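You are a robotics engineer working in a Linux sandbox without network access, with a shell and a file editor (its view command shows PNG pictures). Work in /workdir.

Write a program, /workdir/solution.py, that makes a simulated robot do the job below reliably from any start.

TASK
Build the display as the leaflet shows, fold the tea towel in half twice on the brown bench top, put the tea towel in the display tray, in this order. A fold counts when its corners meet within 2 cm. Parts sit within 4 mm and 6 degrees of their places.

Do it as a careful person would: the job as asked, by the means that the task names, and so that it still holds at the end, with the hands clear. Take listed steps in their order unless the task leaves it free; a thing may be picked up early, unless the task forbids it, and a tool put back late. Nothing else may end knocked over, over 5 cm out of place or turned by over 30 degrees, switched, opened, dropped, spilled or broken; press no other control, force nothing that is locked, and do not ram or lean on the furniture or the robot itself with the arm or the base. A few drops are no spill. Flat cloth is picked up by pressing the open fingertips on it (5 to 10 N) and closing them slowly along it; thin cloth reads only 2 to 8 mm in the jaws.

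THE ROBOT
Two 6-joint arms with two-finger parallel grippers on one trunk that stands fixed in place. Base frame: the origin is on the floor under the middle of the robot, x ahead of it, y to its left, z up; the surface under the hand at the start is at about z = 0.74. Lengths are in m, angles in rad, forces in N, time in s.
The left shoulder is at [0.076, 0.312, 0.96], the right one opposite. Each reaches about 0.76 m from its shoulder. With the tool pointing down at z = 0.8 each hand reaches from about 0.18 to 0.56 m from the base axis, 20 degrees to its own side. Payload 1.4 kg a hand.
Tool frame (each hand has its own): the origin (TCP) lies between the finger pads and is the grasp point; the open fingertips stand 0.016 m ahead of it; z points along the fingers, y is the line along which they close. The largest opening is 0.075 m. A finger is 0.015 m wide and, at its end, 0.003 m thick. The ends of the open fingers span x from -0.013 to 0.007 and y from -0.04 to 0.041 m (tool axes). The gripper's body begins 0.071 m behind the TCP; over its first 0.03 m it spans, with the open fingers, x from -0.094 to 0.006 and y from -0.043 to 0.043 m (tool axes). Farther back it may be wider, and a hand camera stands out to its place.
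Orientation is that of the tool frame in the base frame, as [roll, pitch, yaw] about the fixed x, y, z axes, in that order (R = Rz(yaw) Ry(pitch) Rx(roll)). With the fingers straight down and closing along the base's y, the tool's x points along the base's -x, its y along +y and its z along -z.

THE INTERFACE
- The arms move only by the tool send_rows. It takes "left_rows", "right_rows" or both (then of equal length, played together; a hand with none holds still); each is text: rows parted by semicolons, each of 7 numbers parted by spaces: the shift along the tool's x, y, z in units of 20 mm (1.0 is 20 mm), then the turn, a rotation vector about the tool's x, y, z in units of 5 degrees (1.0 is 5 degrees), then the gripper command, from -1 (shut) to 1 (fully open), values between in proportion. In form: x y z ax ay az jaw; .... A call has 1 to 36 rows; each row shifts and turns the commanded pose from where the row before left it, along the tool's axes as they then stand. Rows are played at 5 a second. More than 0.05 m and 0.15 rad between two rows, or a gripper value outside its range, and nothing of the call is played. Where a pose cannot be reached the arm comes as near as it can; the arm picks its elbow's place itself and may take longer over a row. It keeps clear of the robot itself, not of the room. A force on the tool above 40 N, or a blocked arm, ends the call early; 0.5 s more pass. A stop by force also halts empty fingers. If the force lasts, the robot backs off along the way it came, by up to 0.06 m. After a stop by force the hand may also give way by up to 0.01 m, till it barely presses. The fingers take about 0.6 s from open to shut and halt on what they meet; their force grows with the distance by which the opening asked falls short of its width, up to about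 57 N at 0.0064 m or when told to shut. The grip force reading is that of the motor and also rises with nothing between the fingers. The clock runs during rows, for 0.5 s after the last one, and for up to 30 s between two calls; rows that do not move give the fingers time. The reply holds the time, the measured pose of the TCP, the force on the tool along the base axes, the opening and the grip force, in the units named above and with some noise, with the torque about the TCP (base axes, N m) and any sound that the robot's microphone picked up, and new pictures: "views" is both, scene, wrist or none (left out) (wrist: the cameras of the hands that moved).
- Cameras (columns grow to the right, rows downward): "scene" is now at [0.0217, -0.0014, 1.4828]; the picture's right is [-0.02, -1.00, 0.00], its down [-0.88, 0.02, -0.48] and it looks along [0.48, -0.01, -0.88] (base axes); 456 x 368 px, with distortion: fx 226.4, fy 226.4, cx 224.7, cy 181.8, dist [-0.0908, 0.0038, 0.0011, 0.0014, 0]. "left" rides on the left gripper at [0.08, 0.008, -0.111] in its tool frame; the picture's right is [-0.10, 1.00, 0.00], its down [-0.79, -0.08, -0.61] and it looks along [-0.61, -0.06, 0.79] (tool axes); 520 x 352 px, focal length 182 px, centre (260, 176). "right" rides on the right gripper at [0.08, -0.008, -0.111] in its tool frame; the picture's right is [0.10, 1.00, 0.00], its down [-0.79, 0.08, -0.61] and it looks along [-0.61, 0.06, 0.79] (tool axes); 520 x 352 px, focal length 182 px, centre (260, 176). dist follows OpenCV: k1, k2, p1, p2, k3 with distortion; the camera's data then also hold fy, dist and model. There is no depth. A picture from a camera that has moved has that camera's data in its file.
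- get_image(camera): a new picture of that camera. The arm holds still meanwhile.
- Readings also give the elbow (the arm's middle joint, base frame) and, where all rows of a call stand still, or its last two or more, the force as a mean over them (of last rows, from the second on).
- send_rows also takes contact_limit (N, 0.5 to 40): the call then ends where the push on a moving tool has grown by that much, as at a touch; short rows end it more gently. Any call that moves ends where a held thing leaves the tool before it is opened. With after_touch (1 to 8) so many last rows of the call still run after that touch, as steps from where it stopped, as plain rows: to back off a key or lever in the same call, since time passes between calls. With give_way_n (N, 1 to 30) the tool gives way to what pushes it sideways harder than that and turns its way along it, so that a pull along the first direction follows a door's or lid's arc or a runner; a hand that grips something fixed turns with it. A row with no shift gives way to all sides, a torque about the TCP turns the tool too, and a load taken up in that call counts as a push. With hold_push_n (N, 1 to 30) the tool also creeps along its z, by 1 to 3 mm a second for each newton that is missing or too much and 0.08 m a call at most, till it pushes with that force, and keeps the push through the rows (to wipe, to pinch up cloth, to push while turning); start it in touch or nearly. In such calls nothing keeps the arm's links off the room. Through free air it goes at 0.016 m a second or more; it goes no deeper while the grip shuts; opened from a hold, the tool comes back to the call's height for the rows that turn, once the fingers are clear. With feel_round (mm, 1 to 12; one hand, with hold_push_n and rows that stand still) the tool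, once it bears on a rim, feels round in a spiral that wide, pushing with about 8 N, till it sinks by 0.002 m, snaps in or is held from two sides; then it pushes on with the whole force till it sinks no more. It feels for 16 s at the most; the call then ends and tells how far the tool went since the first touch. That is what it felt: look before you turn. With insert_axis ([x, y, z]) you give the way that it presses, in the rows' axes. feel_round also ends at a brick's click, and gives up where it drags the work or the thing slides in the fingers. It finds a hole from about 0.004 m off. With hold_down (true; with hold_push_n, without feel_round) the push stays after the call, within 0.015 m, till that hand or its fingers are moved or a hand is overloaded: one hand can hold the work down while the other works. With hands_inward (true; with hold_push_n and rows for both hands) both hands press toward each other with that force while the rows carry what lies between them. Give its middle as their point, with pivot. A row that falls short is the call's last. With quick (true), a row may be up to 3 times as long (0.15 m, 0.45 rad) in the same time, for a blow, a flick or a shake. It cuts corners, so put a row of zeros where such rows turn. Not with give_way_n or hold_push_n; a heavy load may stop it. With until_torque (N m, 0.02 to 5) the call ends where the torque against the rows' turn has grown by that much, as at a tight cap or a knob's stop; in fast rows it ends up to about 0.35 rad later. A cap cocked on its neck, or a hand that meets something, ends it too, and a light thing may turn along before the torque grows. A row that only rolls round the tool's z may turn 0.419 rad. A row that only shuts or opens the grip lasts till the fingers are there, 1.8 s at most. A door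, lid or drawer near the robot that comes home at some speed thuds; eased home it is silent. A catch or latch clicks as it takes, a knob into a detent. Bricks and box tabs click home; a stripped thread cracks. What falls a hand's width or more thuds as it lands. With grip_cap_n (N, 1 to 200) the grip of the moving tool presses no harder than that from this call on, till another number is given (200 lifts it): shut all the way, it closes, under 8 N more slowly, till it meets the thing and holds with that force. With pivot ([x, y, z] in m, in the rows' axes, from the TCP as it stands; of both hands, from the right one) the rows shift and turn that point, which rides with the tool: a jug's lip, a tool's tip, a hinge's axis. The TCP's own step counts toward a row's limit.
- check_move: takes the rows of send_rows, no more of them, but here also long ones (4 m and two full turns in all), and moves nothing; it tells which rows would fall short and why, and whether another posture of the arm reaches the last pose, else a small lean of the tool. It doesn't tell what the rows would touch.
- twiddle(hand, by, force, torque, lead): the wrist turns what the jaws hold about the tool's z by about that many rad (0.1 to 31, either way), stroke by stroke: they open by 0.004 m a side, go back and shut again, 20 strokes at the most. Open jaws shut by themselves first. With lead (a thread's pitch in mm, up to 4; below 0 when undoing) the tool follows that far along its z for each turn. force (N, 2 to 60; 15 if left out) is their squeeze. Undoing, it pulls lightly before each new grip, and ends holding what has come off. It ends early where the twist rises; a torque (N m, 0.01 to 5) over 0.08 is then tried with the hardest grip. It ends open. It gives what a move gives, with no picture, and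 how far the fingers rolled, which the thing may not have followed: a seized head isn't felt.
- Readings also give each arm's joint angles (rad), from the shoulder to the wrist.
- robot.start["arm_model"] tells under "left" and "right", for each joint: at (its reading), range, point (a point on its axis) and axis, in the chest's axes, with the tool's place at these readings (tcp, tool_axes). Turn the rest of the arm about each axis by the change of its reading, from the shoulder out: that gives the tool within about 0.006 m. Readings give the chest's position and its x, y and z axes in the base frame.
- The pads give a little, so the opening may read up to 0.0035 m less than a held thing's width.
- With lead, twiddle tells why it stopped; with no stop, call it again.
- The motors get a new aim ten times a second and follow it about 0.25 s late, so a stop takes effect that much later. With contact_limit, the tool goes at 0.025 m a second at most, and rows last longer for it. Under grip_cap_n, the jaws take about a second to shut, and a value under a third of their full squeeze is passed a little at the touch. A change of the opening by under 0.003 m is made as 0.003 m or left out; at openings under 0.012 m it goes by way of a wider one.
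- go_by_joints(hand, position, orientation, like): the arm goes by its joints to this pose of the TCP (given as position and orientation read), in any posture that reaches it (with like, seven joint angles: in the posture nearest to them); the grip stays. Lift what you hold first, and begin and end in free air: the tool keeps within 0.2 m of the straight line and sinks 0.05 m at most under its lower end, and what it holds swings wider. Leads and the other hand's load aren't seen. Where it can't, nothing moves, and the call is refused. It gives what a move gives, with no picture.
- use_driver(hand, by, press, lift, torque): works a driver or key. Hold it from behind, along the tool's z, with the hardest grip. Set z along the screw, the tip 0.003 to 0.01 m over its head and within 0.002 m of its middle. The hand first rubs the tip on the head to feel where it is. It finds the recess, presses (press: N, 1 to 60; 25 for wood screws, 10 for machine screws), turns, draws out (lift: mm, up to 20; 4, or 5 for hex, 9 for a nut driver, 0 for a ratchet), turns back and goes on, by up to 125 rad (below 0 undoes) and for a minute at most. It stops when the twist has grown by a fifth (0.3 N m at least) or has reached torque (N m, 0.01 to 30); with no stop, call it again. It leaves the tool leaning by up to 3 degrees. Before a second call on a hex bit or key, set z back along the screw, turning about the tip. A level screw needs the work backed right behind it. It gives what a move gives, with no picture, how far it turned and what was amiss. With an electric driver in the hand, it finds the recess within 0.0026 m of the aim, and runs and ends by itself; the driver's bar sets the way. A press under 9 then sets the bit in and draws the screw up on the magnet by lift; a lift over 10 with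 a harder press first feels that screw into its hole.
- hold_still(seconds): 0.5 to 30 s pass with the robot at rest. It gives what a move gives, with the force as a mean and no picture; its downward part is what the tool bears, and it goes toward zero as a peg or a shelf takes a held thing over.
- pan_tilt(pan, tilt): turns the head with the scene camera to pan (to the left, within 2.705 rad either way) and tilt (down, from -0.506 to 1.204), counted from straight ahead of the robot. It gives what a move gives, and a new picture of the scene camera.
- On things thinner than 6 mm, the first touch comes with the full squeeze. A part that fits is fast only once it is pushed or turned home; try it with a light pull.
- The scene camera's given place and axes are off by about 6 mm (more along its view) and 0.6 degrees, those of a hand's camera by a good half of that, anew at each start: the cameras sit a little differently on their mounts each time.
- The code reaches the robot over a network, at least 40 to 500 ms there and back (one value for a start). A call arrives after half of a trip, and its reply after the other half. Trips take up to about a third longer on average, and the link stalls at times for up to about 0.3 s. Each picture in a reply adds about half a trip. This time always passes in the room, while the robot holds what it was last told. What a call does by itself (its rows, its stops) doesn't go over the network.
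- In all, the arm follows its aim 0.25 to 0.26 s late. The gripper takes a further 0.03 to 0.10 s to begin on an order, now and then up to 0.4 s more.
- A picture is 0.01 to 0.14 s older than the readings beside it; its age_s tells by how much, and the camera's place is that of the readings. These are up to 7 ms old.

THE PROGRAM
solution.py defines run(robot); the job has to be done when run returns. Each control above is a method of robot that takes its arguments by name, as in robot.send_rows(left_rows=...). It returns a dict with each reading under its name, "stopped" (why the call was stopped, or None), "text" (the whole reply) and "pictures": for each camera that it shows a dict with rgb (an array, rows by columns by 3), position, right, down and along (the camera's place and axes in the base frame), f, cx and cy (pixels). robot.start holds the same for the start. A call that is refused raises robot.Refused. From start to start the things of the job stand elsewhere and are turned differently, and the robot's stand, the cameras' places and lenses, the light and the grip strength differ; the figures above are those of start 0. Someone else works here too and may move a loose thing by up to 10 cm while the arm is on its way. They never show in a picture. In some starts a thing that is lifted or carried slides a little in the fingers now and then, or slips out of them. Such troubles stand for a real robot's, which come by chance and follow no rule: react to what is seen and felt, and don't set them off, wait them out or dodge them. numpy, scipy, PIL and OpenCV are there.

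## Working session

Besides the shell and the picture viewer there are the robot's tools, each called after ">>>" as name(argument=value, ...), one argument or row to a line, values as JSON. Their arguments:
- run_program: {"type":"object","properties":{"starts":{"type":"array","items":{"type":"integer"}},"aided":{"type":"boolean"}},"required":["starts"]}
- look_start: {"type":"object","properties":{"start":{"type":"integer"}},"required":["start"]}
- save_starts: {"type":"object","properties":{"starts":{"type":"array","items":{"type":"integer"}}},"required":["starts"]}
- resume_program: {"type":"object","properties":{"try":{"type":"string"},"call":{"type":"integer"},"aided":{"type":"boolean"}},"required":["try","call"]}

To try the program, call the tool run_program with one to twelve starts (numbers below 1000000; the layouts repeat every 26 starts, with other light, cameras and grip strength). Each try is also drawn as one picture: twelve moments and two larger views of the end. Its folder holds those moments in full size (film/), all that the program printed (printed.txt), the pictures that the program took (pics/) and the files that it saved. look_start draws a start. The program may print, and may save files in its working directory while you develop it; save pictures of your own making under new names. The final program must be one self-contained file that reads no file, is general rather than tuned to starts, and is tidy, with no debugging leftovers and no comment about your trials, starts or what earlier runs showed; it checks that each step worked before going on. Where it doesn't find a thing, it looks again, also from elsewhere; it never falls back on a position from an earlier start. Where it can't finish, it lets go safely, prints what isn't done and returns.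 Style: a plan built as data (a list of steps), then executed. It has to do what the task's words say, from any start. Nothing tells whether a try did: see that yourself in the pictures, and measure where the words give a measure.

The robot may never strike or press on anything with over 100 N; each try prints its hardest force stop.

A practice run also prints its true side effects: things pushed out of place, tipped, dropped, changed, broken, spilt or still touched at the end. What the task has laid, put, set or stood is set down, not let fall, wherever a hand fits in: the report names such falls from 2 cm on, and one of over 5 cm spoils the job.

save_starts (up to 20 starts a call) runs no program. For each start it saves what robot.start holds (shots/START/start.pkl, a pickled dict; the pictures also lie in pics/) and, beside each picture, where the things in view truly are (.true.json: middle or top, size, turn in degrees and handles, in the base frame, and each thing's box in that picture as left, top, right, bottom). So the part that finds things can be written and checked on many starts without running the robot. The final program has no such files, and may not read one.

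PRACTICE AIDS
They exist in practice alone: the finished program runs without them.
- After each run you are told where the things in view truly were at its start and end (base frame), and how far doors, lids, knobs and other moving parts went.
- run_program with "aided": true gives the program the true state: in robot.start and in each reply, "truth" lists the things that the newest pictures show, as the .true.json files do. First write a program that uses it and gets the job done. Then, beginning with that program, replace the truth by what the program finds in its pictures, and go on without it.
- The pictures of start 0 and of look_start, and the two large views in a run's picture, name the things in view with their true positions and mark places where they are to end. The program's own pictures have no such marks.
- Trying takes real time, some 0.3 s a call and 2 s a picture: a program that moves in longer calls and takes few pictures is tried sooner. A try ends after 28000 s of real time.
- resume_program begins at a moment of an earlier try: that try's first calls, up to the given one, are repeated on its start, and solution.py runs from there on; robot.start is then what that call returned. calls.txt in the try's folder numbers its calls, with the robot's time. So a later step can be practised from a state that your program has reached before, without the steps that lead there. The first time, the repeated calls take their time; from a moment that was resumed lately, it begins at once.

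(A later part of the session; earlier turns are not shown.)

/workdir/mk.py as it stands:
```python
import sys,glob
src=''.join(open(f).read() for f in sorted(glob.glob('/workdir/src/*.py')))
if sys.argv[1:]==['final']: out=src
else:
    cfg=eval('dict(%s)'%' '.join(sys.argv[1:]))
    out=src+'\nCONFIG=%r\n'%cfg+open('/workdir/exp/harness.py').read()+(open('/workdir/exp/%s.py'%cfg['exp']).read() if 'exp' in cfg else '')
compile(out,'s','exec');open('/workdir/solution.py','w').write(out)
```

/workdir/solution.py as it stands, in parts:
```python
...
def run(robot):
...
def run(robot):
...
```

```bash
cd /workdir; wc -l src/*.py exp/*.py; cat exp/full.py; cat src/o_towel.py
```

```text
   137 src/a_kin.py
   109 src/c_solid.py
   110 src/d_view.py
   125 src/e_belief.py
    89 src/f_shapes.py
   113 src/g_match.py
   222 src/h_rig.py
   346 src/i_world.py
   146 src/j_moves.py
   144 src/k_survey.py
    57 src/l_grasps.py
   144 src/m_hands.py
   361 src/n_display.py
   544 src/o_towel.py
    88 src/z_main.py
   102 exp/cal.py
    17 exp/cal3.py
    44 exp/cloth1.py
    19 exp/dev.py
    48 exp/dev2.py
    12 exp/e1.py
    21 exp/e2.py
    35 exp/e3.py
    26 exp/e4.py
    28 exp/e5.py
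    30 exp/e6.py
    16 exp/e7.py
    28 exp/e8.py
    76 exp/full.py
    97 exp/harness.py
    12 exp/ins.py
    16 exp/ins2.py
    21 exp/ins3.py
    13 exp/ins4.py
    15 exp/ins5.py
    26 exp/ins6.py
     9 exp/stiff.py
    66 exp/under.py
  3512 total
def towel_truth():
    t=[t for t in DEV['spy'].truth if t['name']=='tea towel']
    return (np.array(t[0]['own_corners']),t[0]) if t else (None,None)
def report(job,tag):
    for s in SIDE: job.park(s)
    v=job.world.picture('scene')
    C,t=towel_truth();o=job.world.towel
    d=lambda a,b:'%d,%d'%tuple((C[a]-C[b])[:2]*1000)
    worst=max(np.linalg.norm(C[a]-C[b]) for a,b in (((0,3),(1,2)) if tag in ('F1','R') else product(range(4),range(4))))
    k=np.argsort(C[:,2]) if tag=='F2' else 0
    print(' ',DEV['spy'].n,tag,'W%d'%(worst*1000),d(0,3),d(1,2),*([d(0,1),d(3,2)] if tag!='F1' else []),'t%d'%(t['top_z']*1000-740),t['lies_open'],*([''.join(map(str,k))] if tag=='F2' else []))
    if tag=='S':
        y=[t for t in DEV['spy'].truth if t['name']=='display tray' and 'top' in t][0]
        P=(np.array(t['corners'])-y['top'])@rz(np.radians(y['yaw']));print('  in tray',(1000*(np.array([.1115,.144])-np.abs(P[:,:2]).max(0))).round())
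    return worst
def note(job,tag):
    if isinstance(tag,list): return print(' a',*['-' if m is None else '%.0f'%(m*1000) for m in tag],end='')
    if isinstance(tag,tuple): return PAR.get('strips') and print(' s'+'/'.join('%.0f,%.0f'%tuple(t*1000) for t in tag),end='')
    if isinstance(tag,str) and ',' in tag: return print(' T'+tag,end='')
    if isinstance(tag,str) and tag[0]=='i': return print(' '+tag,end='')
    if isinstance(tag,float): return print(' m%.0f'%(tag*1000),end='')
    if tag=='step' and PAR.get('drift') and job.folds<2: print(' d'+'/'.join('%.0f'%(1000*abs(apply(inv(job.lay_now.crease)@a.tool,TIPS)[1])) for a in job.arm.values()),end='')
    hemming=isinstance(getattr(job,'lay_now',0),Hem)
    if hemming and tag in ('down','shut',0,2,3,4,5,6,'open') or hemming and tag=='step' and 0.02<job.arm['left'].width<0.05:
        job.world.picture('left')
        if tag in (0,'shut','open') and not DEV.get('clamp'): job.world.picture('right')
        if tag in (3,4): job.world.picture('scene')
        if tag=='down':
            c=corners_in(job.lay_now.T);DEV['held']=c[np.argsort(c[:,0])[2:]].mean(0)
        if tag==0: print(' z'+','.join('%.0f'%z for z in corners_in(job.lay_now.T)[:,2]),end='')
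    if tag=='shut': print(' w',*['%.1f'%(a.width*1000) for a in job.arm.values()],'L%.1f s%.0f'%(job.lay_now.lean,1000*getattr(job.lay_now,'sweep',0)),end='')
    if job.folds in PAR.get('watch',()) and tag in PAR.get('tags',('down','shut',2,4,6,'open')):
        for h in SIDE if job.folds<2 else ('right','scene')[:1+(tag in (0,1,2,'open'))]:
            job.world.picture(h);DEV['extra']=None;DEV['notes'].append((job.folds,tag,getattr(job.lay_now,'crease',None),job.lay_now.goal))
Job.note=note
def display_errors():
    tr=DEV['spy'].truth or [];y=[t for t in tr if t['name']=='display tray' and 'centre' in t]
    if not y: return print('  display unseen')
    y=y[0];out=[]
    for t in tr:
        if t['name'] in ('sign post','dark green sign','cream label block','little woven hoop'):
            p=(np.array(t['centre'])-y['centre'])@rz(np.radians(y['yaw']))*1000
            out.append('%s %.0f,%.0f,%.0f %s/%s'%(t['name'].split()[-1][0] if 'label' not in t['name'] else 'l',*p,'' if 'post' in t['name'] else '%.0f'%((t['yaw']-y['yaw']+90)%180-90),t.get('tilt','')))
    print('  D',' | '.join(out))
def corners_in(T): 
    return apply(inv(T),towel_truth()[0])*1000
def hem_fix(job,hem,touches):
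    job.world.picture('scene');job.world.picture('left');c=corners_in(hem.goal);low=np.argsort(c[:,2])[:2]
    d=c[low].mean(0)-DEV['held'];d[2]=0;print(' fix%.0f,%.0f'%tuple(d[:2]),end='')
    return pose(hem.goal[:3,:3]@np.clip(d,-50,50)/1000)
Job.hem_fix=hem_fix
def clamp_test(job):
    job.care=1.0;job.view_towel();T=job.world.towel.T@pose(R=rz(np.pi/2));c=corners_in(T)/1000;flap=PAR['flap4'];op=flap+0.01
    S=T@pose([c[:,0].max()-flap,c[:,1].max()+0.011,0]);touches={'left':touch_pose(0,np.pi/2,0.0)}
    job.lay_now=Hem(Crease(job.world.towel,np.ones(2),1),S,0);job.lay_now.T=S;DEV['clamp']=1
    job.hover(job.flap_hands(S,touches,op,1e-4),op)
    job.take_flap(S,touches,op,0.005)
    stops=[S,shifted(S,UP*0.08),S@pose([0.02,-0.04,0.08]),S@pose([0.03,-0.06,0.008])]
    for k,(A,B) in enumerate(zip(stops,stops[1:])): job.rig.follow({'left':[F@touches['left'] for F in line(A,B,0.01)]},free=False);job.note(k)
    job.drop_flap(stops[-1],touches,op);report(job,'C')
def experiment(job):
    n=int(re.findall(r'start(\d+)',os.getcwd())[0]);V=CONFIG.get('par',[{}]);PAR.update(V[n//26%len(V)])
    try:
        for k,entry in enumerate(make_plan(job)):
            if k<DEV['step'] or k>PAR.get('last',CONFIG.get('last',99)) or k in PAR.get('skip',CONFIG.get('skip',())): continue
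            DEV['step']=k;dev_save();print('%d:%d'%(k,DEV['spy'].n),end=' ') if k>3 else 0
            if k==17 and PAR.get('hemfold'): entry=('hem',job.fold_hem)
            if k==16 and PAR.get('hemfold'): PAR['near']=-1
            if not carry_out(job,entry): break
            tag={14:'F1',17:'F2',19:'S'}.get(k)
            if tag and DEV['spy'].truth and report(job,tag)>0.07: break
            if tag=='F2' and PAR.get('hemfold'):
                clamp_test(job);break
            if k in (9,10,21) and job.world.hoop.parent is job.world.sign: job.world.picture('scene');display_errors()
        else: DEV['step']=99;dev_save()
    finally: job.rig.robot.pan_tilt(pan=2.6,tilt=-0.5)


TRAY_MIDDLE, TRAY_FLOOR = -0.012, 0.005
TIPS, TOWEL = np.array([0, 0, 0.017]), (0.461, 0.317)
PAR = dict(opening=0.052, force=8.0, sweep=0.125, inset=0.014, off=0.012, drag=5.0, pull=0.002, carry=0.055, loose=0.012, spine=0.02, tension=0.008, tension2=0.0, over=0,
           force2=11.0, opening2=0.052, pace=0.006, clear=0.04, swing=0.6, leans=((0.6, 0.6), (0.3, 0.6)), leans2=((0.85, 1.1), (0.6, 0.85), (0.6, 0.6), (0.3, 0.6)), reach=0.004, pull2=0.002, tilt=0.45,
           stack=0.002, roll=0.15, force3=10.0, stroke=0.04, start=0.06, near=1, hem=(0.007, 0.015), room=(0.012, 0.012), release=0.04, aside=0.0,
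           rock=0.07, feel=6.0, flap=0.051, corner=(0.006, 0.012), sweep2=0.13, bias=0.01, light=4.0,
           skew=-0.028, skew2=0.045, shift=0.0015, shift2=0.0, lift=0.075, gap=0.05)
TILTS = (0, -0.2, 0.15, -0.4, 0.3, 0.45, 0.58, 0.68, 0.75)


def touch_pose(along, heading, tilt):
    """A tool pose with the fingertips on the y axis of a frame on the bench."""
    return pose([0, along, 0.001 + 0.005 * abs(np.sin(tilt))], tool_axes(heading, tilt)) @ pose(-TIPS)


def footprint(T, size, height=0.01):
    return [(box(*size, 0, height), T)]


def shutting(opening):
    return [*np.arange(opening - PAR["pace"], 0.012, -PAR["pace"]), 0.0, 0.0]


def strip_shifts(before, after, closed):
    """How far along x the cloth has moved between two strips, outside either finger, as the jaws closed so far."""
    inward, shifts = np.arange(-8, closed / 0.0005 + 1, dtype=int), []
    for span, steps in ((np.arange(70, 145), inward), (np.arange(256, 331), -inward)):
        misses = [np.nanvar(after[:, span] - before[:, span - k]) for k in steps]
        shifts.append(steps[np.nanargmin(misses)] * 0.0005)
    return np.array(shifts)


class Crease:
    """The line along which the towel is to be folded. Its frame has y along the line and x toward the robot. For each
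    end of the line, `insets` tells how far inside the towel the fingertips stand. Once the towel is doubled, its
    lower ply is caught by the margin that shows at the loose end."""

    def __init__(self, towel, stripes, doubled):
        turn = min((rz(0), rz(np.pi)), key=lambda turn: (towel.T[:3, :3] @ turn)[0, 0])
        self.depth, self.width, self.stripes = TOWEL[doubled] / 2, towel.size[1], stripes @ turn[:2, :2]
        self.T, self.loose = towel.T @ pose(R=turn) @ pose([self.depth - towel.size[0] / 2, 0, 0]), -doubled
        self.insets = {end: {0: PAR["inset"], 1: PAR["loose"], -1: PAR["spine"]}[end * self.loose] for end in (1, -1)}
        self.opening, self.pull, self.tension = [PAR[key + "2" * doubled] for key in ("opening", "pull", "tension")]
        self.force = (PAR["force"], PAR["force2" if doubled else "force"])
        self.skew, self.shift = PAR["skew" + "2" * doubled], PAR["shift" + "2" * doubled]

    @property
    def ends(self):
        """For each end, how far out the fingertips go and how they are best tilted."""
        return {end: (self.width / 2 - inset - 0.004, PAR["tilt"] * (end == self.loose)) for end, inset in self.insets.items()}

    def hands(self, touches):
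        return {side: self.T @ G for side, G in touches.items()}

    def align(self, world, sights):
        """Moves onto the towel's middle line, along which a stripe has its edge. A sight is a view and a y."""
        seen = [(y, world.stripe(view, self.T @ pose([0, y, 0]))) for view, y in sights]
        ys, marks = np.array([pair for pair in seen if pair[1] is not None]).reshape(-1, 2).T
        if len(ys) > 1:
            marks = np.unwrap(marks - self.stripes[0] * STRIPE / 2 - self.skew * ys - self.shift, period=CHECK)
            marks -= CHECK * round(marks.mean() / CHECK)
            slope, shift = np.polyfit(ys, marks, 1)
            self.T = self.T @ pose([shift, 0, 0], rz(-slope))
        return list(marks)


class Fold:
    """Lifting the towel by a crease and laying it down behind a goal."""

    def __init__(self, crease, goal, lean, swing, sweep):
        self.crease, self.goal, self.lean, self.sweep = crease, goal, lean, sweep
        tail = crease.depth - crease.opening / 2
        self.lift = tail + PAR["clear"]
        self.landing = [(-tail - sweep, self.lift, swing), (-tail - sweep, tail + 0.018, swing),
                        (0.025 - tail, tail - 0.015, swing), (-0.03, 0.05, swing)]

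    @property
    def ground(self):
        """The part of the bench that the cloth passes over as it is laid."""
        length = self.crease.depth + self.sweep - 0.02
        return footprint(self.goal @ pose([0.01 - length / 2, 0, 0]), (length, self.crease.width), 0.15)

    @property
    def result(self):
        return Outline(self.goal @ pose([-self.crease.depth / 2, 0, 0], rz(-np.pi / 2)), (self.crease.width, self.crease.depth))

    def hand(self, S, G):
        """The pose of a hand that holds at G, with the crease at S. Only the hand at the loose end leans far."""
        return S @ pose(R=ry(min(0, PAR["swing"] + np.arcsin(S[2, 0])) * (G[1, 3] * self.crease.loose < 0))) @ G

    def legs(self):
        """The crease's way from where it is pinched to where it is laid."""
        start = self.crease.T
        stops = [(start, 0.008), (shifted(start, UP * 0.03), 0.014), (start @ pose(UP * self.lift, ry(self.landing[0][2])), 0.02),
                 *((self.goal @ pose([x, 0, z], ry(lean)), 0.012) for x, z, lean in self.landing),
                 (self.goal @ pose([0, 0, 0.004 + 0.02 * self.lean], ry(self.lean)), 0)]
        return [line(A, B, stride, 0.08) for (A, stride), (B, _) in zip(stops, stops[1:])]

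    def frames(self):
        return [self.crease.T] + [S for leg in self.legs() for S in leg[::-3][::-1]]


class Hem:
    """Lifting the doubled towel by its near end, laying the other end down toward the robot and bringing the held one
    back onto it. The frames have their origin where the inner fingers pin the cloth, and their x toward the robot."""

    def __init__(self, crease, goal, lean):
        self.flap, self.opening, self.width, self.lean = PAR["flap"], PAR["flap"] + PAR["off"], crease.width, lean
        self.T, self.goal = crease.T @ pose([crease.depth - self.flap, 0, 0]), goal
        self.insets, self.loose, self.depth = {-1: PAR["corner"][0], 1: PAR["corner"][1]}, 0, crease.depth

    @property
    def ends(self):
        return {end: (self.width / 2 - inset - 0.004, 0.0) for end, inset in self.insets.items()}

    @property
    def ground(self):
        return footprint(self.goal @ pose([self.flap - self.depth / 2 - 0.01, 0, 0]), (self.depth + 0.04, self.width), 0.15)

    @property
    def result(self):
        return Outline(self.goal @ pose([self.flap - self.depth / 2, 0, 0], rz(-np.pi / 2)), (self.width, self.depth))

    def legs(self):
        tail, half = 2 * self.depth - self.flap, self.depth - self.flap
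        stops = [(self.T, 0.008), (shifted(self.T, UP * 0.04), 0.02),
                 *((self.goal @ pose([x, 0, z], ry(lean)), 0.012) for x, z, lean in (
                     (PAR["sweep2"], tail + 0.03, 0), (PAR["sweep2"], tail + 0.018, 0), (0, tail - 0.015, self.lean / 2),
                     (-half - 0.02, half, self.lean), (-0.04, 0.06, self.lean), (0, 0.008, 0)))]
        return [line(A, B, stride, 0.08) for (A, stride), (B, _) in zip(stops, stops[1:])]

    def frames(self):
        apart = pose([self.opening / 2, 0, 0])
        return [self.T @ apart] + [S for leg in self.legs() for S in leg[::-4][::-1]] + [self.goal @ apart]


class Stow:
    """Drawing the folded towel over the tray's end wall by the side with its first crease, at which all plies hang
    together. One finger pins them while the other turns their ends up against it. The frames have their origin at
    the pin and their x the way that the towel goes."""

    def __init__(self, towel, tray, tilt, lean):
        self.flap, self.grip, self.lean = PAR["carry"] - PAR["off"], touch_pose(0, np.pi / 2, tilt), lean
        ahead = towel.size[0] / 2 - self.flap
        self.pin = towel.T @ pose([-ahead, PAR["aside"], 0], rz(np.pi))
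        self.goal = tray @ pose([PAR["aside"] + PAR["room"][0], TRAY_MIDDLE + PAR["room"][1] + ahead, TRAY_FLOOR], rz(np.pi / 2))
        self.result = Outline(self.goal @ pose([-ahead, 0, 0], rz(np.pi)), towel.size)

    def hand(self, S, width):
        """The hand's pose with the pin at S and the outer finger a little lower."""
        roll = np.arcsin(PAR["stack"] / max(width, PAR["stack"] / np.sin(PAR["roll"])))
        return S @ pose(R=ry(roll)) @ pose([width / 2, 0, 0]) @ self.grip

    def way(self):
        stops = [self.pin, shifted(self.pin, UP * PAR["lift"]), self.goal @ pose([-0.13, 0, PAR["lift"] - 0.01], ry(self.lean / 2)),
                 self.goal @ pose([-0.02, 0, 0.02], ry(self.lean)), self.goal @ pose(UP * 0.003, ry(self.lean))]
        return [line(A, B, 0.009, 0.08) for A, B in zip(stops, stops[1:])]
< truncated lines 276-416 >
... def strip(self, side, crease):
        """What a hand's camera shows of the cloth along the line of its fingertips."""
        tips = apply(inv(crease.T) @ self.arm[side].tool, FINGERTIP * (1, 0, 1))
        T = crease.T @ pose([*tips[:2], 0.002], rx(np.pi * (tips[1] > 0)))
        return self.world.cloth_strip(self.world.picture(side), T)

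    def check_pinch(self, sides, opening):
        self.note("shut")
        if min(self.arm[side].width for side in sides) < 0.001:
            self.rig.set_jaws(dict.fromkeys(sides, opening), 6)
            self.lift_off(sides)
            raise Trouble("the fingers have not caught the towel")
        self.cloth_held = True

    def pinch(self, crease, touches):
        """Presses the open fingertips on the towel and shuts them step by step. A hand rolls toward a finger that slips."""
        self.bear_down({side: [T] * 4 for side, T in crease.hands(touches).items()}, crease.force)
        strips, rolls = {side: self.strip(side, crease) for side in SIDE}, np.zeros(2)
        for width in shutting(crease.opening):
            led = {side: pose(Y_AXIS * crease.tension * np.sign(G[1, 3]), ry(roll)) @ G for (side, G), roll in zip(touches.items(), rolls)}
            paths = {side: [T] * 2 for side, T in crease.hands(led).items()}
            any(self.bear_down(paths, crease.force, False, jaws=dict.fromkeys(SIDE, [jaw_for(width)])) for _ in range(3))
            if width > 0.033:
                shifts = [strip_shifts(strip, self.strip(side, crease), crease.opening - width) for side, strip in strips.items()]
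                self.note(tuple(shifts))
                rolls = np.clip(10 * np.sum(shifts, 1), -0.07, 0.07)
            self.note("step")
        self.check_pinch(SIDE, crease.opening)

    def lay(self, fold, touches):
        crease = fold.crease
        self.hover(crease.hands(touches), crease.opening)
        self.lay_now = fold
        self.aim(crease, touches)
        self.level(crease.T, touches, crease.opening)
        self.come_down(crease.hands(touches))
        if crease.loose:
            self.find_margin(crease, touches)
        self.note("down")
        self.pinch(crease, touches)
        grips = {side: shifted(G, Y_AXIS * crease.pull * np.sign(G[1, 3])) for side, G in touches.items()}
        for k, leg in enumerate(fold.legs()):
            self.rig.follow({side: [fold.hand(S, G) for S in leg] for side, G in grips.items()}, free=False)
            self.note(k)
        self.rig.set_jaws(dict.fromkeys(SIDE, 0.024), 4)
        self.note("open")
        self.cloth_held = False
        self.lift_off(jaws=dict.fromkeys(SIDE, np.linspace(jaw_for(0.024), 1, 8)))
        self.world.towel, self.folds = fold.result, self.folds + 1
        self.world.stripes = crease.stripes @ rz(-np.pi / 2)[:2, :2]

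    def note(self, tag):
        pass

    def find_crease(self):
        view = self.view_towel()
        crease = Crease(self.world.towel, self.world.stripes, self.folds)
        self.note(crease.align(self.world, [(view, y) for y in np.linspace(-1, 1, 5) * (crease.width / 2 - 0.035)]))
        return crease

    def fold(self):
        """Doubles the towel across the side that points more nearly away from the robot."""
        crease, near = self.find_crease(), max(0.27, self.world.front + 0.03)
        self.best_of([(0, self.touches, [crease.T], crease.ends, [np.pi / 2], crease.opening)], "pinch the towel")
        options = [(dx + 2 * abs(dy) + 0.5 * abs(yaw) - (lean + swing) / 2 - 6 * sweep, self.plan_fold,
                    Fold(crease, pose([near + dx, dy, BENCH_Z], rz(np.pi + yaw)), lean, swing, sweep))
                   for dx, dy, yaw, (lean, swing), sweep in product(np.arange(6 if self.folds else 3) * 0.03, (0, -0.04, 0.04, -0.08, 0.08), (0, -0.25, 0.25),
                                                           PAR["leans" + "2" * self.folds], PAR["sweep"] - np.arange(3) * 0.03)]
        self.lay(*self.best_of(options, "fold the towel"))

    def aim_hem(self, hem, touches):
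        """Moves each hand to its corner, as its camera shows it."""
        for side, G in touches.items():
            view = self.world.picture(side)
            G = shifted(G, Y_AXIS * self.edge_miss(view, hem, shifted(G, X_AXIS * 0)))
            y = apply(G, TIPS)[1]
            edge = self.world.cloth_edge(view, hem.T @ pose([0, y - np.sign(y) * 0.012, 0.003], rz(-np.pi / 2)), 0.015, hem.flap)
            miss = np.median(apply(inv(hem.T), edge)[:, 0]) - hem.flap if len(edge) > 2 else 0.0
            self.note([miss])
            touches[side] = shifted(G, X_AXIS * miss)

    def flap_hands(self, S, touches, width, stack):
        """The hands' poses with the inner fingers at S and the outer ones lower by the cloth's thickness."""
        roll = np.arcsin(stack / max(width, stack / np.sin(PAR["roll"])))
        return {side: S @ pose(apply(G, TIPS), ry(roll)) @ pose(X_AXIS * width / 2 - apply(G, TIPS)) @ G for side, G in touches.items()}

    def take_flap(self, S, touches, opening, stack):
        """Pins the cloth with one finger while the other pushes its edge up against it."""
        for side, G in touches.items():
            spot = pose(apply(G, TIPS) * (1, 1, 0))
            touches[side] = spot, inv(spot) @ G
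        turned = {side: spot @ pose(R=ry(stack / opening)) @ G for side, (spot, G) in touches.items()}
        self.level(S @ pose([opening / 2, 0, 0]), turned, opening)
        for side, (spot, G) in touches.items():
            R = turned[side][:3, :3] @ G[:3, :3].T
            touches[side] = spot @ pose(R=ry(PAR["bias"] - stack / opening) @ R) @ G
        self.come_down(self.flap_hands(S, touches, opening, stack))
        self.bear_down({side: [T] * 4 for side, T in self.flap_hands(S, touches, opening, stack).items()}, PAR["force3"])
        self.note("down")
        for width in shutting(opening):
            paths = {side: [T] * 2 for side, T in self.flap_hands(S, touches, width, stack).items()}
            force = PAR["force3"] if width > opening - 0.045 else PAR["light"]
            any(self.bear_down(paths, force, False, jaws=dict.fromkeys(touches, [jaw_for(width)])) for _ in range(3))
            self.note("step")
        self.check_pinch(list(touches), opening)

    def drop_flap(self, S, touches, opening):
        widths = np.linspace(0.005, opening, 8)
        hands = [self.flap_hands(S, touches, width, 1e-4) for width in widths]
        self.rig.follow({side: [poses[side] for poses in hands] for side in touches},
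                        jaws=dict.fromkeys(touches, list(map(jaw_for, widths))), free=False)
        self.note("open")
        self.cloth_held = False
        self.lift_off(list(touches))

    def plan_hem(self, hem):
        if clearance(hem.ground, self.others()) >= 0.02 * self.care:
            return self.touches(hem.frames(), hem.ends, [np.pi / 2], hem.opening)

    def fold_hem(self):
        self.view_towel()
        towel, near = self.world.towel, max(0.36, self.world.front + 0.1)
        crease = Crease(towel, self.world.stripes, 1)
        crease.T = crease.T @ pose([towel.size[0] - TOWEL[1], 0, 0])
        options = [(abs(dx - 0.03) + 2 * abs(dy) - lean / 10, self.plan_hem, Hem(crease, pose([near + dx, dy, BENCH_Z], rz(np.pi)), lean))
                   for dx, dy, lean in product(np.arange(-1, 4) * 0.03, (0, -0.04, 0.04), (0.3, 0.5))]
        hem, touches = self.best_of(options, "fold the towel")
        self.lay_now = hem
        self.hover(self.flap_hands(hem.T, touches, hem.opening, 1e-4), hem.opening)
        self.aim_hem(hem, touches)
        self.take_flap(hem.T, touches, hem.opening, 0.003)
        fix = pose()
        for k, leg in enumerate(hem.legs()):
            if k == 6:
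                fix = self.hem_fix(hem, touches)
            self.rig.follow({side: [fix @ S @ shifted(G, Y_AXIS * PAR["pull2"] * np.sign(G[1, 3])) for S in leg] for side, G in touches.items()}, free=False)
            self.note(k)
        self.drop_flap(fix @ leg[-1], touches, hem.opening)
        self.world.towel, self.folds = hem.result, self.folds + 1

    def hem_fix(self, hem, touches):
        return pose()

    def plan_turn(self, goal, spot, back=0):
        towel, across = self.world.towel, pose(R=rz(heading_of(spot) - np.pi / 2))
        outlines = [thing.corners for thing in self.world.things if thing.known and not thing.parent]
        path = slide_path(towel.T, goal, Outline(pose(), towel.size).corners, outlines, 0.015 * self.care)
        if all(T[0, 3] - abs(T[0, :2] @ spot) > self.world.front + 0.02 for T in path):
            touches = self.touches([T @ across for T in path[:1] + path[::-4][::-1]], dict.fromkeys((1, -1), (np.hypot(*spot), 0.0)),
                                   np.radians(np.arange(0, 360, 45)), 0.0)
            return touches and (path + path[-2:-2 - back:-1], {side: across @ G for side, G in touches.items()})

    def turn_towel(self, spot, way=None):
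        """Slides the towel round under fingertips at a spot and the opposite one, till its long side points this way
        (degrees). The blue end of the flat towel goes to the near side, so that the light one comes to lie on top."""
        self.view_towel()
        towel, front = self.world.towel, self.world.front
        options, (a, b) = [], spot
        way = 180 * (self.world.stripes[0] > 0) if way is None else way
        for yaw, x, y, back in product((-18, 0, 18), max(0.33, front + towel.size[0] / 2 - 0.08) + np.arange(6) * 0.025,
                                       np.arange(-2, 3) * 0.04, {PAR["over"] * (not self.folds), 0}):
            goal = pose([x, y, BENCH_Z], rz(np.radians(way + yaw)))
            goal = goal @ pose(R=rz(0.06 * back * np.sign((inv(towel.T) @ goal)[1, 0])))
            overhang = max(0, front - Outline(goal, towel.size).corners[:, 0].min())
            half = blend(towel.T, goal, 0.5)
            spot = max(((a, b), (-a, b)), key=lambda spot: abs(half[1, :2] @ spot))
            options.append((2 * overhang + gap(towel.T, goal) @ np.array([0.5, 0.05]) + 0.001 * abs(yaw) + 2 * abs(y) + 4 * max(0, x - 0.43)
                            - 0.1 * back, self.plan_turn, goal, spot, back))
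        self.slide_towel(*self.best_of(options, "turn the towel")[-1])

    def slide_towel(self, path, touches):
        self.hover({side: path[0] @ G for side, G in touches.items()}, 0.0)
        self.stroke(path, touches)
        self.world.towel = Outline(path[-1], self.world.towel.size)

    def stroke(self, path, touches):
        """Draws the cloth along under the fingertips."""
        self.come_down({side: path[0] @ G for side, G in touches.items()})
        self.bear_down({side: [T @ G for T in path[:1] * 2 + path + path[-1:]] for side, G in touches.items()}, PAR["drag"])
        self.lift_off()

    def plan_stroke(self, crease, start, length):
        frames = [crease.T @ pose([x, 0, 0]) for x in (start, start + length)]
        overhang = self.world.front - apply(crease.T, [crease.depth + length, 0, 0])[0]
        if overhang < 0.1 and all(apply(frames[1], [0, end * out, 0])[0] > self.world.front + 0.015 for end, (out, _) in crease.ends.items()):
            return self.touches(frames, crease.ends, [np.pi / 2], 0.0)

    def smooth_towel(self):
        """Draws the towel along by both its sides, so that these lie taut where they are to be pinched."""
        crease, towel = self.find_crease(), self.world.towel
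        crease.insets, crease.loose, crease.opening = dict.fromkeys((1, -1), PAR["hem"][self.folds]), 0, 0.01
        options = [(-length - 0.1 * way * PAR["near"], self.plan_stroke, crease, way * PAR["start"], way * length)
                   for way in (1, -1) for length in (PAR["stroke"], PAR["stroke"] * 0.6)]
        _, start, length, touches = self.best_of(options, "smooth the towel")
        self.note("%.0f,%.0f" % (start * 1000, length * 1000))
        crease.T = crease.T @ pose([start, 0, 0])
        self.hover(crease.hands(touches), 0.0)
        self.aim(crease, touches, False)
        self.stroke([crease.T @ pose([x, 0, 0]) for x in np.linspace(0, length, 7)], touches)
        self.world.towel = Outline(shifted(towel.T, crease.T[:3, 0] * length), towel.size)

    def fetch_tray(self):
        """Brings the tray's low end up to the folded towel's first crease."""
        self.view_towel()
        towel = self.world.towel
        self.move_tray(towel.T @ pose([-towel.size[0] / 2 - PAR["gap"] - TRAY.corners[:, 1].max(), 0, 0], rz(np.pi / 2)))

    def plan_stow(self, stow):
        first, last = stow.hand(stow.pin, PAR["carry"]), stow.hand(stow.goal @ pose(R=ry(stow.lean)), PAR["release"])
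        stops = [(shifted(first, UP * 0.05), PAR["carry"]), (first, PAR["carry"]), (last, PAR["release"]), (drawn_back(last, 0.06), PAR["release"])]
        stops += [(stow.hand(S, 0.008), 0.008) for leg in stow.way() for S in leg[::-3]]
        return all(self.arm["right"].ease(T) > 0.08 * self.care and self.hand_clear("right", T, width) for T, width in stops)

    def stow_towel(self):
        world, arm = self.world, self.arm["right"]
        self.view_towel()
        self.locate(world.tray)
        options = [(abs(tilt) - 2 * lean, self.plan_stow, Stow(world.towel, world.tray.T, tilt, lean))
                   for tilt, lean in product((0, 0.2, -0.2, 0.4, -0.4), (0, -0.15, -0.3))]
        stow = self.lay_now = self.best_of(options, "lay the towel in the tray")[0]
        self.hover({"right": stow.hand(stow.pin, PAR["carry"])}, PAR["carry"])
        edge = world.cloth_edge(world.picture("right"), stow.pin @ pose(UP * 0.006, rz(-np.pi / 2)), 0.025, stow.flap)
        if len(edge) > 4:
            self.note([np.median(apply(inv(stow.pin), edge)[:, 0]) - stow.flap])
            stow.pin = stow.pin @ pose(X_AXIS * (np.median(apply(inv(stow.pin), edge)[:, 0]) - stow.flap))
        self.come_down({"right": stow.hand(stow.pin, PAR["carry"])})
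        self.bear_down({"right": [stow.hand(stow.pin, PAR["carry"])] * 4}, PAR["force3"])
        self.note("down")
        for width in shutting(PAR["carry"]):
            any(self.bear_down({"right": [stow.hand(stow.pin, width)] * 2}, PAR["force3"], False, jaws={"right": [jaw_for(width)]}) for _ in range(3))
            self.note("step")
        self.check_pinch(["right"], PAR["carry"])
        held = arm.width
        for k, leg in enumerate(stow.way()):
            self.rig.follow({"right": [stow.hand(S, held) for S in leg]}, free=False)
            self.note(k)
        widths = np.linspace(held, PAR["release"], 7)
        self.rig.follow({"right": [stow.hand(leg[-1], width) for width in widths]}, jaws={"right": list(map(jaw_for, widths))}, free=False)
        self.note("open")
        self.cloth_held = False
        self.lift_off(["right"])
        world.towel, self.folds = stow.result, self.folds + 1

    def waiting_place(self):
        return pose([max(0.36, self.world.front + 0.18), self.world.towel.corners[:, 1].min() - 0.27, BENCH_Z], rz(-np.pi / 2))
```

```bash
cd /workdir; sed -n 188,345p src/o_towel.py; cat src/z_main.py
```

```text
            arm, rated, (out, best) = self.arm[side], [], ends[-s * way]
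            for G, tilt in [(touch_pose(-s * way * out, s * way * heading, tilt), tilt) for heading in headings for tilt in TILTS
                            if not best or abs(tilt - best) < 0.16]:
                poses = [hand(S, G) for S in frames[:1] + frames]
                poses[:0] = shifted(poses[0], UP * 0.05), drawn_back(poses[-1], 0.05)
                if all(clearance(hand_solids(side, T, 0.0), BEAM, 0.012) >= 0.012 * self.care for T in poses[:-7:-1]) and all(
                        arm.ease(T) > 0.08 * self.care for T in poses):
                    rated.append((min(0.3, *map(arm.ease, poses)) - (0.4 + 2 * best) * abs(tilt - best), G, poses))
            if not rated:
                return None
            choices.append(rated)

        @cache
        def clear(k, j):
            return all(self.hand_clear(list(SIDE)[k], T, w) for T, w in zip(choices[k][j][2], widths))

        for (i, left), (j, right) in sorted(product(*map(enumerate, choices)), key=lambda pair: -pair[0][1][0] - pair[1][1][0]):
            arms = ([arm.solids(arm.solve(T), w) for arm, T in zip(self.arm.values(), pair)] for *pair, w in zip(left[2], right[2], widths))
            if all(clearance(*pair) > 0.012 + 0.008 * self.care for pair in arms) and clear(0, i) and clear(1, j):
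                return {"left": left[1], "right": right[1]}
        return None

    def best_of(self, options, what):
        """The first of the options, in order of cost, for which a way is found."""
        options = sorted(options, key=lambda option: option[0])
        for self.care in (1.0, 0.4):
            for _, plan, *arguments in options:
                found = plan(*arguments)
                if found:
                    return (*arguments, found)
        raise Trouble(f"no way to {what}")

    def others(self, *left_out):
        return [s for thing in self.world.things if thing not in left_out for s in thing.solids]

    def plan_fold(self, fold):
        if clearance(fold.ground, self.others()) >= 0.02 * self.care:
            return self.touches(fold.frames(), fold.crease.ends, [np.pi / 2], fold.crease.opening, fold.hand)

    def hover(self, poses, width):
        self.rig.set_jaws({side: width for side in poses})
        for side, T in poses.items():
            self.go(side, shifted(T, UP * 0.05))
        if self.world.towel_moved(self.world.picture("scene")):
            raise Trouble("the towel is not where it was")

    def edge_miss(self, view, crease, G, height=0.002):
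        """How far along the crease the fingertips at G have to go to stand rightly inside the towel's edge."""
        end = np.sign(G[1, 3])
        frame, out = crease.T @ pose(UP * height, rz(np.pi * (end < 0))), end * apply(G, FINGERTIP * (1, 0, 1))[1]
        x, y, _ = apply(inv(frame), self.world.cloth_edge(view, frame, 0.055, out + crease.insets[end])).T
        if len(x) < 10:
            return 0.0
        edge, inset = np.polyval(np.polyfit(x, y, 2), np.array([-0.5, 0.5]) * crease.opening).min(), crease.insets[end]
        stripe = self.world.stripe(view, frame @ pose([0, edge - 0.025, -0.002], rz(-np.pi / 2)), CHECK / 2)
        if end == crease.loose and stripe is not None:
            inset = max(0.003, 0.025 + stripe - STRIPE / 2 - PAR["reach"])
            self.note("i%.0f" % (inset * 1000))
        return end * max(edge - inset - out, -0.03)

    def aim(self, crease, touches, align=True):
        """Moves the crease onto what the hands' cameras show of the towel, and the hands to its ends."""
        views = {side: self.world.picture(side) for side in SIDE}
        if align:
            self.note(crease.align(self.world, [(views[side], apply(G, TIPS)[1] * 0.85) for side, G in touches.items()]))
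        for side, G in touches.items():
            touches[side] = shifted(G, Y_AXIS * self.edge_miss(views[side], crease, G))

    def level(self, frame, touches, width):
        """Rolls each hand till both its fingers bear alike, as felt by touching down with one and with the other."""
        felt = {side: [] for side in touches}
        for way in (1, -1):
            poses = {side: frame @ pose(R=ry(way * PAR["rock"])) @ G for side, G in touches.items()}
            self.come_down(poses)
            self.bear_down({side: [T] * 4 for side, T in poses.items()}, PAR["feel"])
            for side in touches:
                tips = apply(inv(frame) @ self.arm[side].tool, TIPS + np.outer((1, -1), Y_AXIS * width / 2))
                felt[side].append(max(tips, key=lambda tip: way * tip[0])[2])
            self.rig.follow({side: [shifted(T, UP * z) for z in (0.005, 0.015)] for side, T in poses.items()}, free=False)
        for side, (near, far) in felt.items():
            self.note("i%.1f/%.1f" % (np.degrees((far - near) / width), (far + near) * 500))
            touches[side] = pose(R=ry((far - near) / width)) @ touches[side]

    def find_margin(self, crease, touches):
        """Presses the fingertips on the towel, and sets those at its loose end anew till they stand on the margin."""
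        frame = crease.T
        for _ in range(3):
            self.bear_down({side: [T] * 3 for side, T in crease.hands(touches).items()}, crease.force)
            G = inv(frame) @ self.arm["left"].tool
            miss = self.edge_miss(self.world.picture("left"), crease, G, apply(G, FINGERTIP * (1, 0, 1))[2] - 0.001)
            self.note(miss)
            if abs(miss) < 0.0025:
                return
            self.rig.follow({"left": [shifted(frame @ touches["left"], UP * z) for z in (0.004, 0.012)]}, free=False)
            touches["left"] = shifted(touches["left"], Y_AXIS * miss)
            self.come_down({"left": frame @ touches["left"]})

    def come_down(self, poses):
        above = {side: shifted(T, UP * 0.015) for side, T in poses.items()}
        self.rig.follow({side: line(self.arm[side].tool, T, 0.012) for side, T in above.items()})
        self.rig.settle(above, 0.001, 3)
        self.rig.follow({side: [shifted(T, UP * z) for z in (0.01, 0.006, 0.003)] for side, T in poses.items()}, free=False)

    def bear_down(self, paths, force, ramp=True, **options):
        force = dict(zip(SIDE, np.ones(2) * force))
        return self.rig.track({side: [self.arm[side].pressing(T, apply(T, TIPS), -UP * force[side] * min(1, (k + 1) / 3 if ramp else 1))
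                                      for k, T in enumerate(poses)] for side, poses in paths.items()}, free=False, **options)

    def lift_off(self, sides=SIDE, **options):
        self.rig.follow({side: line(self.arm[side].tool, drawn_back(self.arm[side].tool, 0.06), 0.01) for side in sides},
                        free=False, **options)

    def strip(self, side, crease):
        """What a hand's camera shows of the cloth along the line of its fingertips."""
        tips = apply(inv(crease.T) @ self.arm[side].tool, FINGERTIP * (1, 0, 1))
        T = crease.T @ pose([*tips[:2], 0.002], rx(np.pi * (tips[1] > 0)))
        return self.world.cloth_strip(self.world.picture(side), T)

    def check_pinch(self, sides, opening):
        self.note("shut")
        if min(self.arm[side].width for side in sides) < 0.001:
            self.rig.set_jaws(dict.fromkeys(sides, opening), 6)
            self.lift_off(sides)
            raise Trouble("the fingers have not caught the towel")
        self.cloth_held = True

    def pinch(self, crease, touches):
        """Presses the open fingertips on the towel and shuts them step by step. A hand rolls toward a finger that slips."""
        self.bear_down({side: [T] * 4 for side, T in crease.hands(touches).items()}, crease.force)
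        strips, rolls = {side: self.strip(side, crease) for side in SIDE}, np.zeros(2)
        for width in shutting(crease.opening):
            led = {side: pose(Y_AXIS * crease.tension * np.sign(G[1, 3]), ry(roll)) @ G for (side, G), roll in zip(touches.items(), rolls)}
            paths = {side: [T] * 2 for side, T in crease.hands(led).items()}
            any(self.bear_down(paths, crease.force, False, jaws=dict.fromkeys(SIDE, [jaw_for(width)])) for _ in range(3))
            if width > 0.033:
                shifts = [strip_shifts(strip, self.strip(side, crease), crease.opening - width) for side, strip in strips.items()]
                self.note(tuple(shifts))
                rolls = np.clip(10 * np.sum(shifts, 1), -0.07, 0.07)
            self.note("step")
        self.check_pinch(SIDE, crease.opening)

    def lay(self, fold, touches):
        crease = fold.crease
        self.hover(crease.hands(touches), crease.opening)
        self.lay_now = fold
        self.aim(crease, touches)
        self.level(crease.T, touches, crease.opening)
        self.come_down(crease.hands(touches))
        if crease.loose:
            self.find_margin(crease, touches)
        self.note("down")
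        self.pinch(crease, touches)
        grips = {side: shifted(G, Y_AXIS * crease.pull * np.sign(G[1, 3])) for side, G in touches.items()}
        for k, leg in enumerate(fold.legs()):
            self.rig.follow({side: [fold.hand(S, G) for S in leg] for side, G in grips.items()}, free=False)
            self.note(k)
        self.rig.set_jaws(dict.fromkeys(SIDE, 0.024), 4)
        self.note("open")


ATTEMPTS = 5


def make_plan(job):
    world = job.world
    tray, sign = world.tray, world.sign
    holes = [Socket(tray, (x, RAIL_Y, RAIL_Z), POST_DEPTH) for x in (HOLE_X, -HOLE_X)]
    return [
        ("calibrate the hand cameras", job.calibrate_cameras),
        ("find the things", job.survey),
        ("calibrate the left arm", job.calibrate_arm, "left"),
        ("calibrate the right arm", job.calibrate_arm, "right"),
        ("set the tray up for building", lambda: job.move_tray(job.building_place())),
        ("fit the label", job.fit, world.label, Socket(tray, (0, RAIL_Y, RAIL_Z), LABEL_DEPTH)),
        ("fit the first post", job.fit, world.posts[0], holes[0]),
        ("fit the second post", job.fit, world.posts[1], holes[1]),
        ("fit the sign", job.fit, sign, Socket(tray, SIGN_SEAT + UP * SIGN_DEPTH, SIGN_DEPTH)),
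        ("fit the hoop", job.fit, world.hoop, Socket(sign, (0, 0, 0.05), HOOP_DEPTH)),
        ("set the display straight", job.true_up, True),
        ("slide the tray aside", lambda: job.move_tray(job.waiting_place())),
        ("turn the towel", job.turn_towel, (0.11, 0.11)),
        ("smooth the towel", job.smooth_towel),
        ("fold the towel once", job.fold),
        ("turn the doubled towel", job.turn_towel, (0.11, 0.06), 180),
        ("smooth the doubled towel", job.smooth_towel),
        ("fold the towel again", job.fold),
        ("fetch the tray", job.fetch_tray),
        ("lay the towel in the tray", job.stow_towel),
        ("check the display", job.true_up),
        ("take the hands away", job.recover),
    ]


class Job(Folder):
    """The whole job, and the ways out of trouble."""

    def recover(self):
        """Lets go of the towel, frees the empty hands from whatever they touch and takes them out of the way."""
        if self.cloth_held:
            self.cloth_held = False
            self.rig.follow({side: line(arm.tool, shifted(arm.tool, UP * min(0, BENCH_Z + 0.05 - arm.tool[2, 3])), 0.01)
                             for side, arm in self.arm.items()}, free=False)
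            self.rig.set_jaws(dict.fromkeys(SIDE, 0.04), 4)
        for side, arm in self.arm.items():
            for thing in self.held(side):
                if arm.width < 0.002:
                    thing.lose()
            if not self.held(side) and self.room(side, arm.q, self.obstacles(side)) < 0.015:
                self.let_go(side, min(OPENING, arm.width + 0.02))
        for side in SIDE:
            if not self.held(side):
                self.park(side)
        self.look("scene", self.world.things)

    def give_up(self):
        """Puts down what the hands still hold."""
        for side in SIDE:
            for thing in self.held(side):
                self.put_down(side, thing)
        self.recover()


def carry_out(job, entry):
    """Tries a step a few times. Returns whether it worked."""
    name, action, *arguments = entry
    for attempt in range(ATTEMPTS):
        try:
            if attempt:
                job.recover()
            job.care = 1.0
            action(*arguments)
            return True
        except Exception as trouble:
            print(f"Trouble when trying to {name}: {trouble}")
    return False


def run(robot):
    job = Job(World(robot))
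    plan = make_plan(job)
    for count, entry in enumerate(plan):
        if not carry_out(job, entry):
            carry_out(job, ("let go safely", job.give_up))
            print("Not done:", "; ".join(name for name, *_ in plan[count:]))
            return
    print("The job is done.")
```

```bash
cd /workdir; sed -i 's/c\[:,1\].max()+0.011/c[:,1].min()+0.011/' exp/full.py; python3 - <<'E'
import subprocess
tw=dict(skip=(4,5,6,7,8,9,10,20),last=19)
par=[{}]*12
par[6]=dict(near=1,**tw);par[7]=dict(near=1,hemfold=1,flap4=0.06,**tw);par[10]=par[11]=dict(last=10)
subprocess.run(['python3','mk.py',"exp='full',verbose=0,acts='',par=%r"%par])
E
tail -n 3 solution.py; grep -n "^CONFIG" solution.py | cut -c1-600
```

```text
            if k in (9,10,21) and job.world.hoop.parent is job.world.sign: job.world.picture('scene');display_errors()
        else: DEV['step']=99;dev_save()
    finally: job.rig.robot.pan_tilt(pan=2.6,tilt=-0.5)
2737:CONFIG={'exp': 'full', 'verbose': 0, 'acts': '', 'par': [{}, {}, {}, {}, {}, {}, {'near': 1, 'skip': (4, 5, 6, 7, 8, 9, 10, 20), 'last': 19}, {'near': 1, 'hemfold': 1, 'flap4': 0.06, 'skip': (4, 5, 6, 7, 8, 9, 10, 20), 'last': 19}, {}, {}, {'last': 10}, {'last': 10}]}
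```

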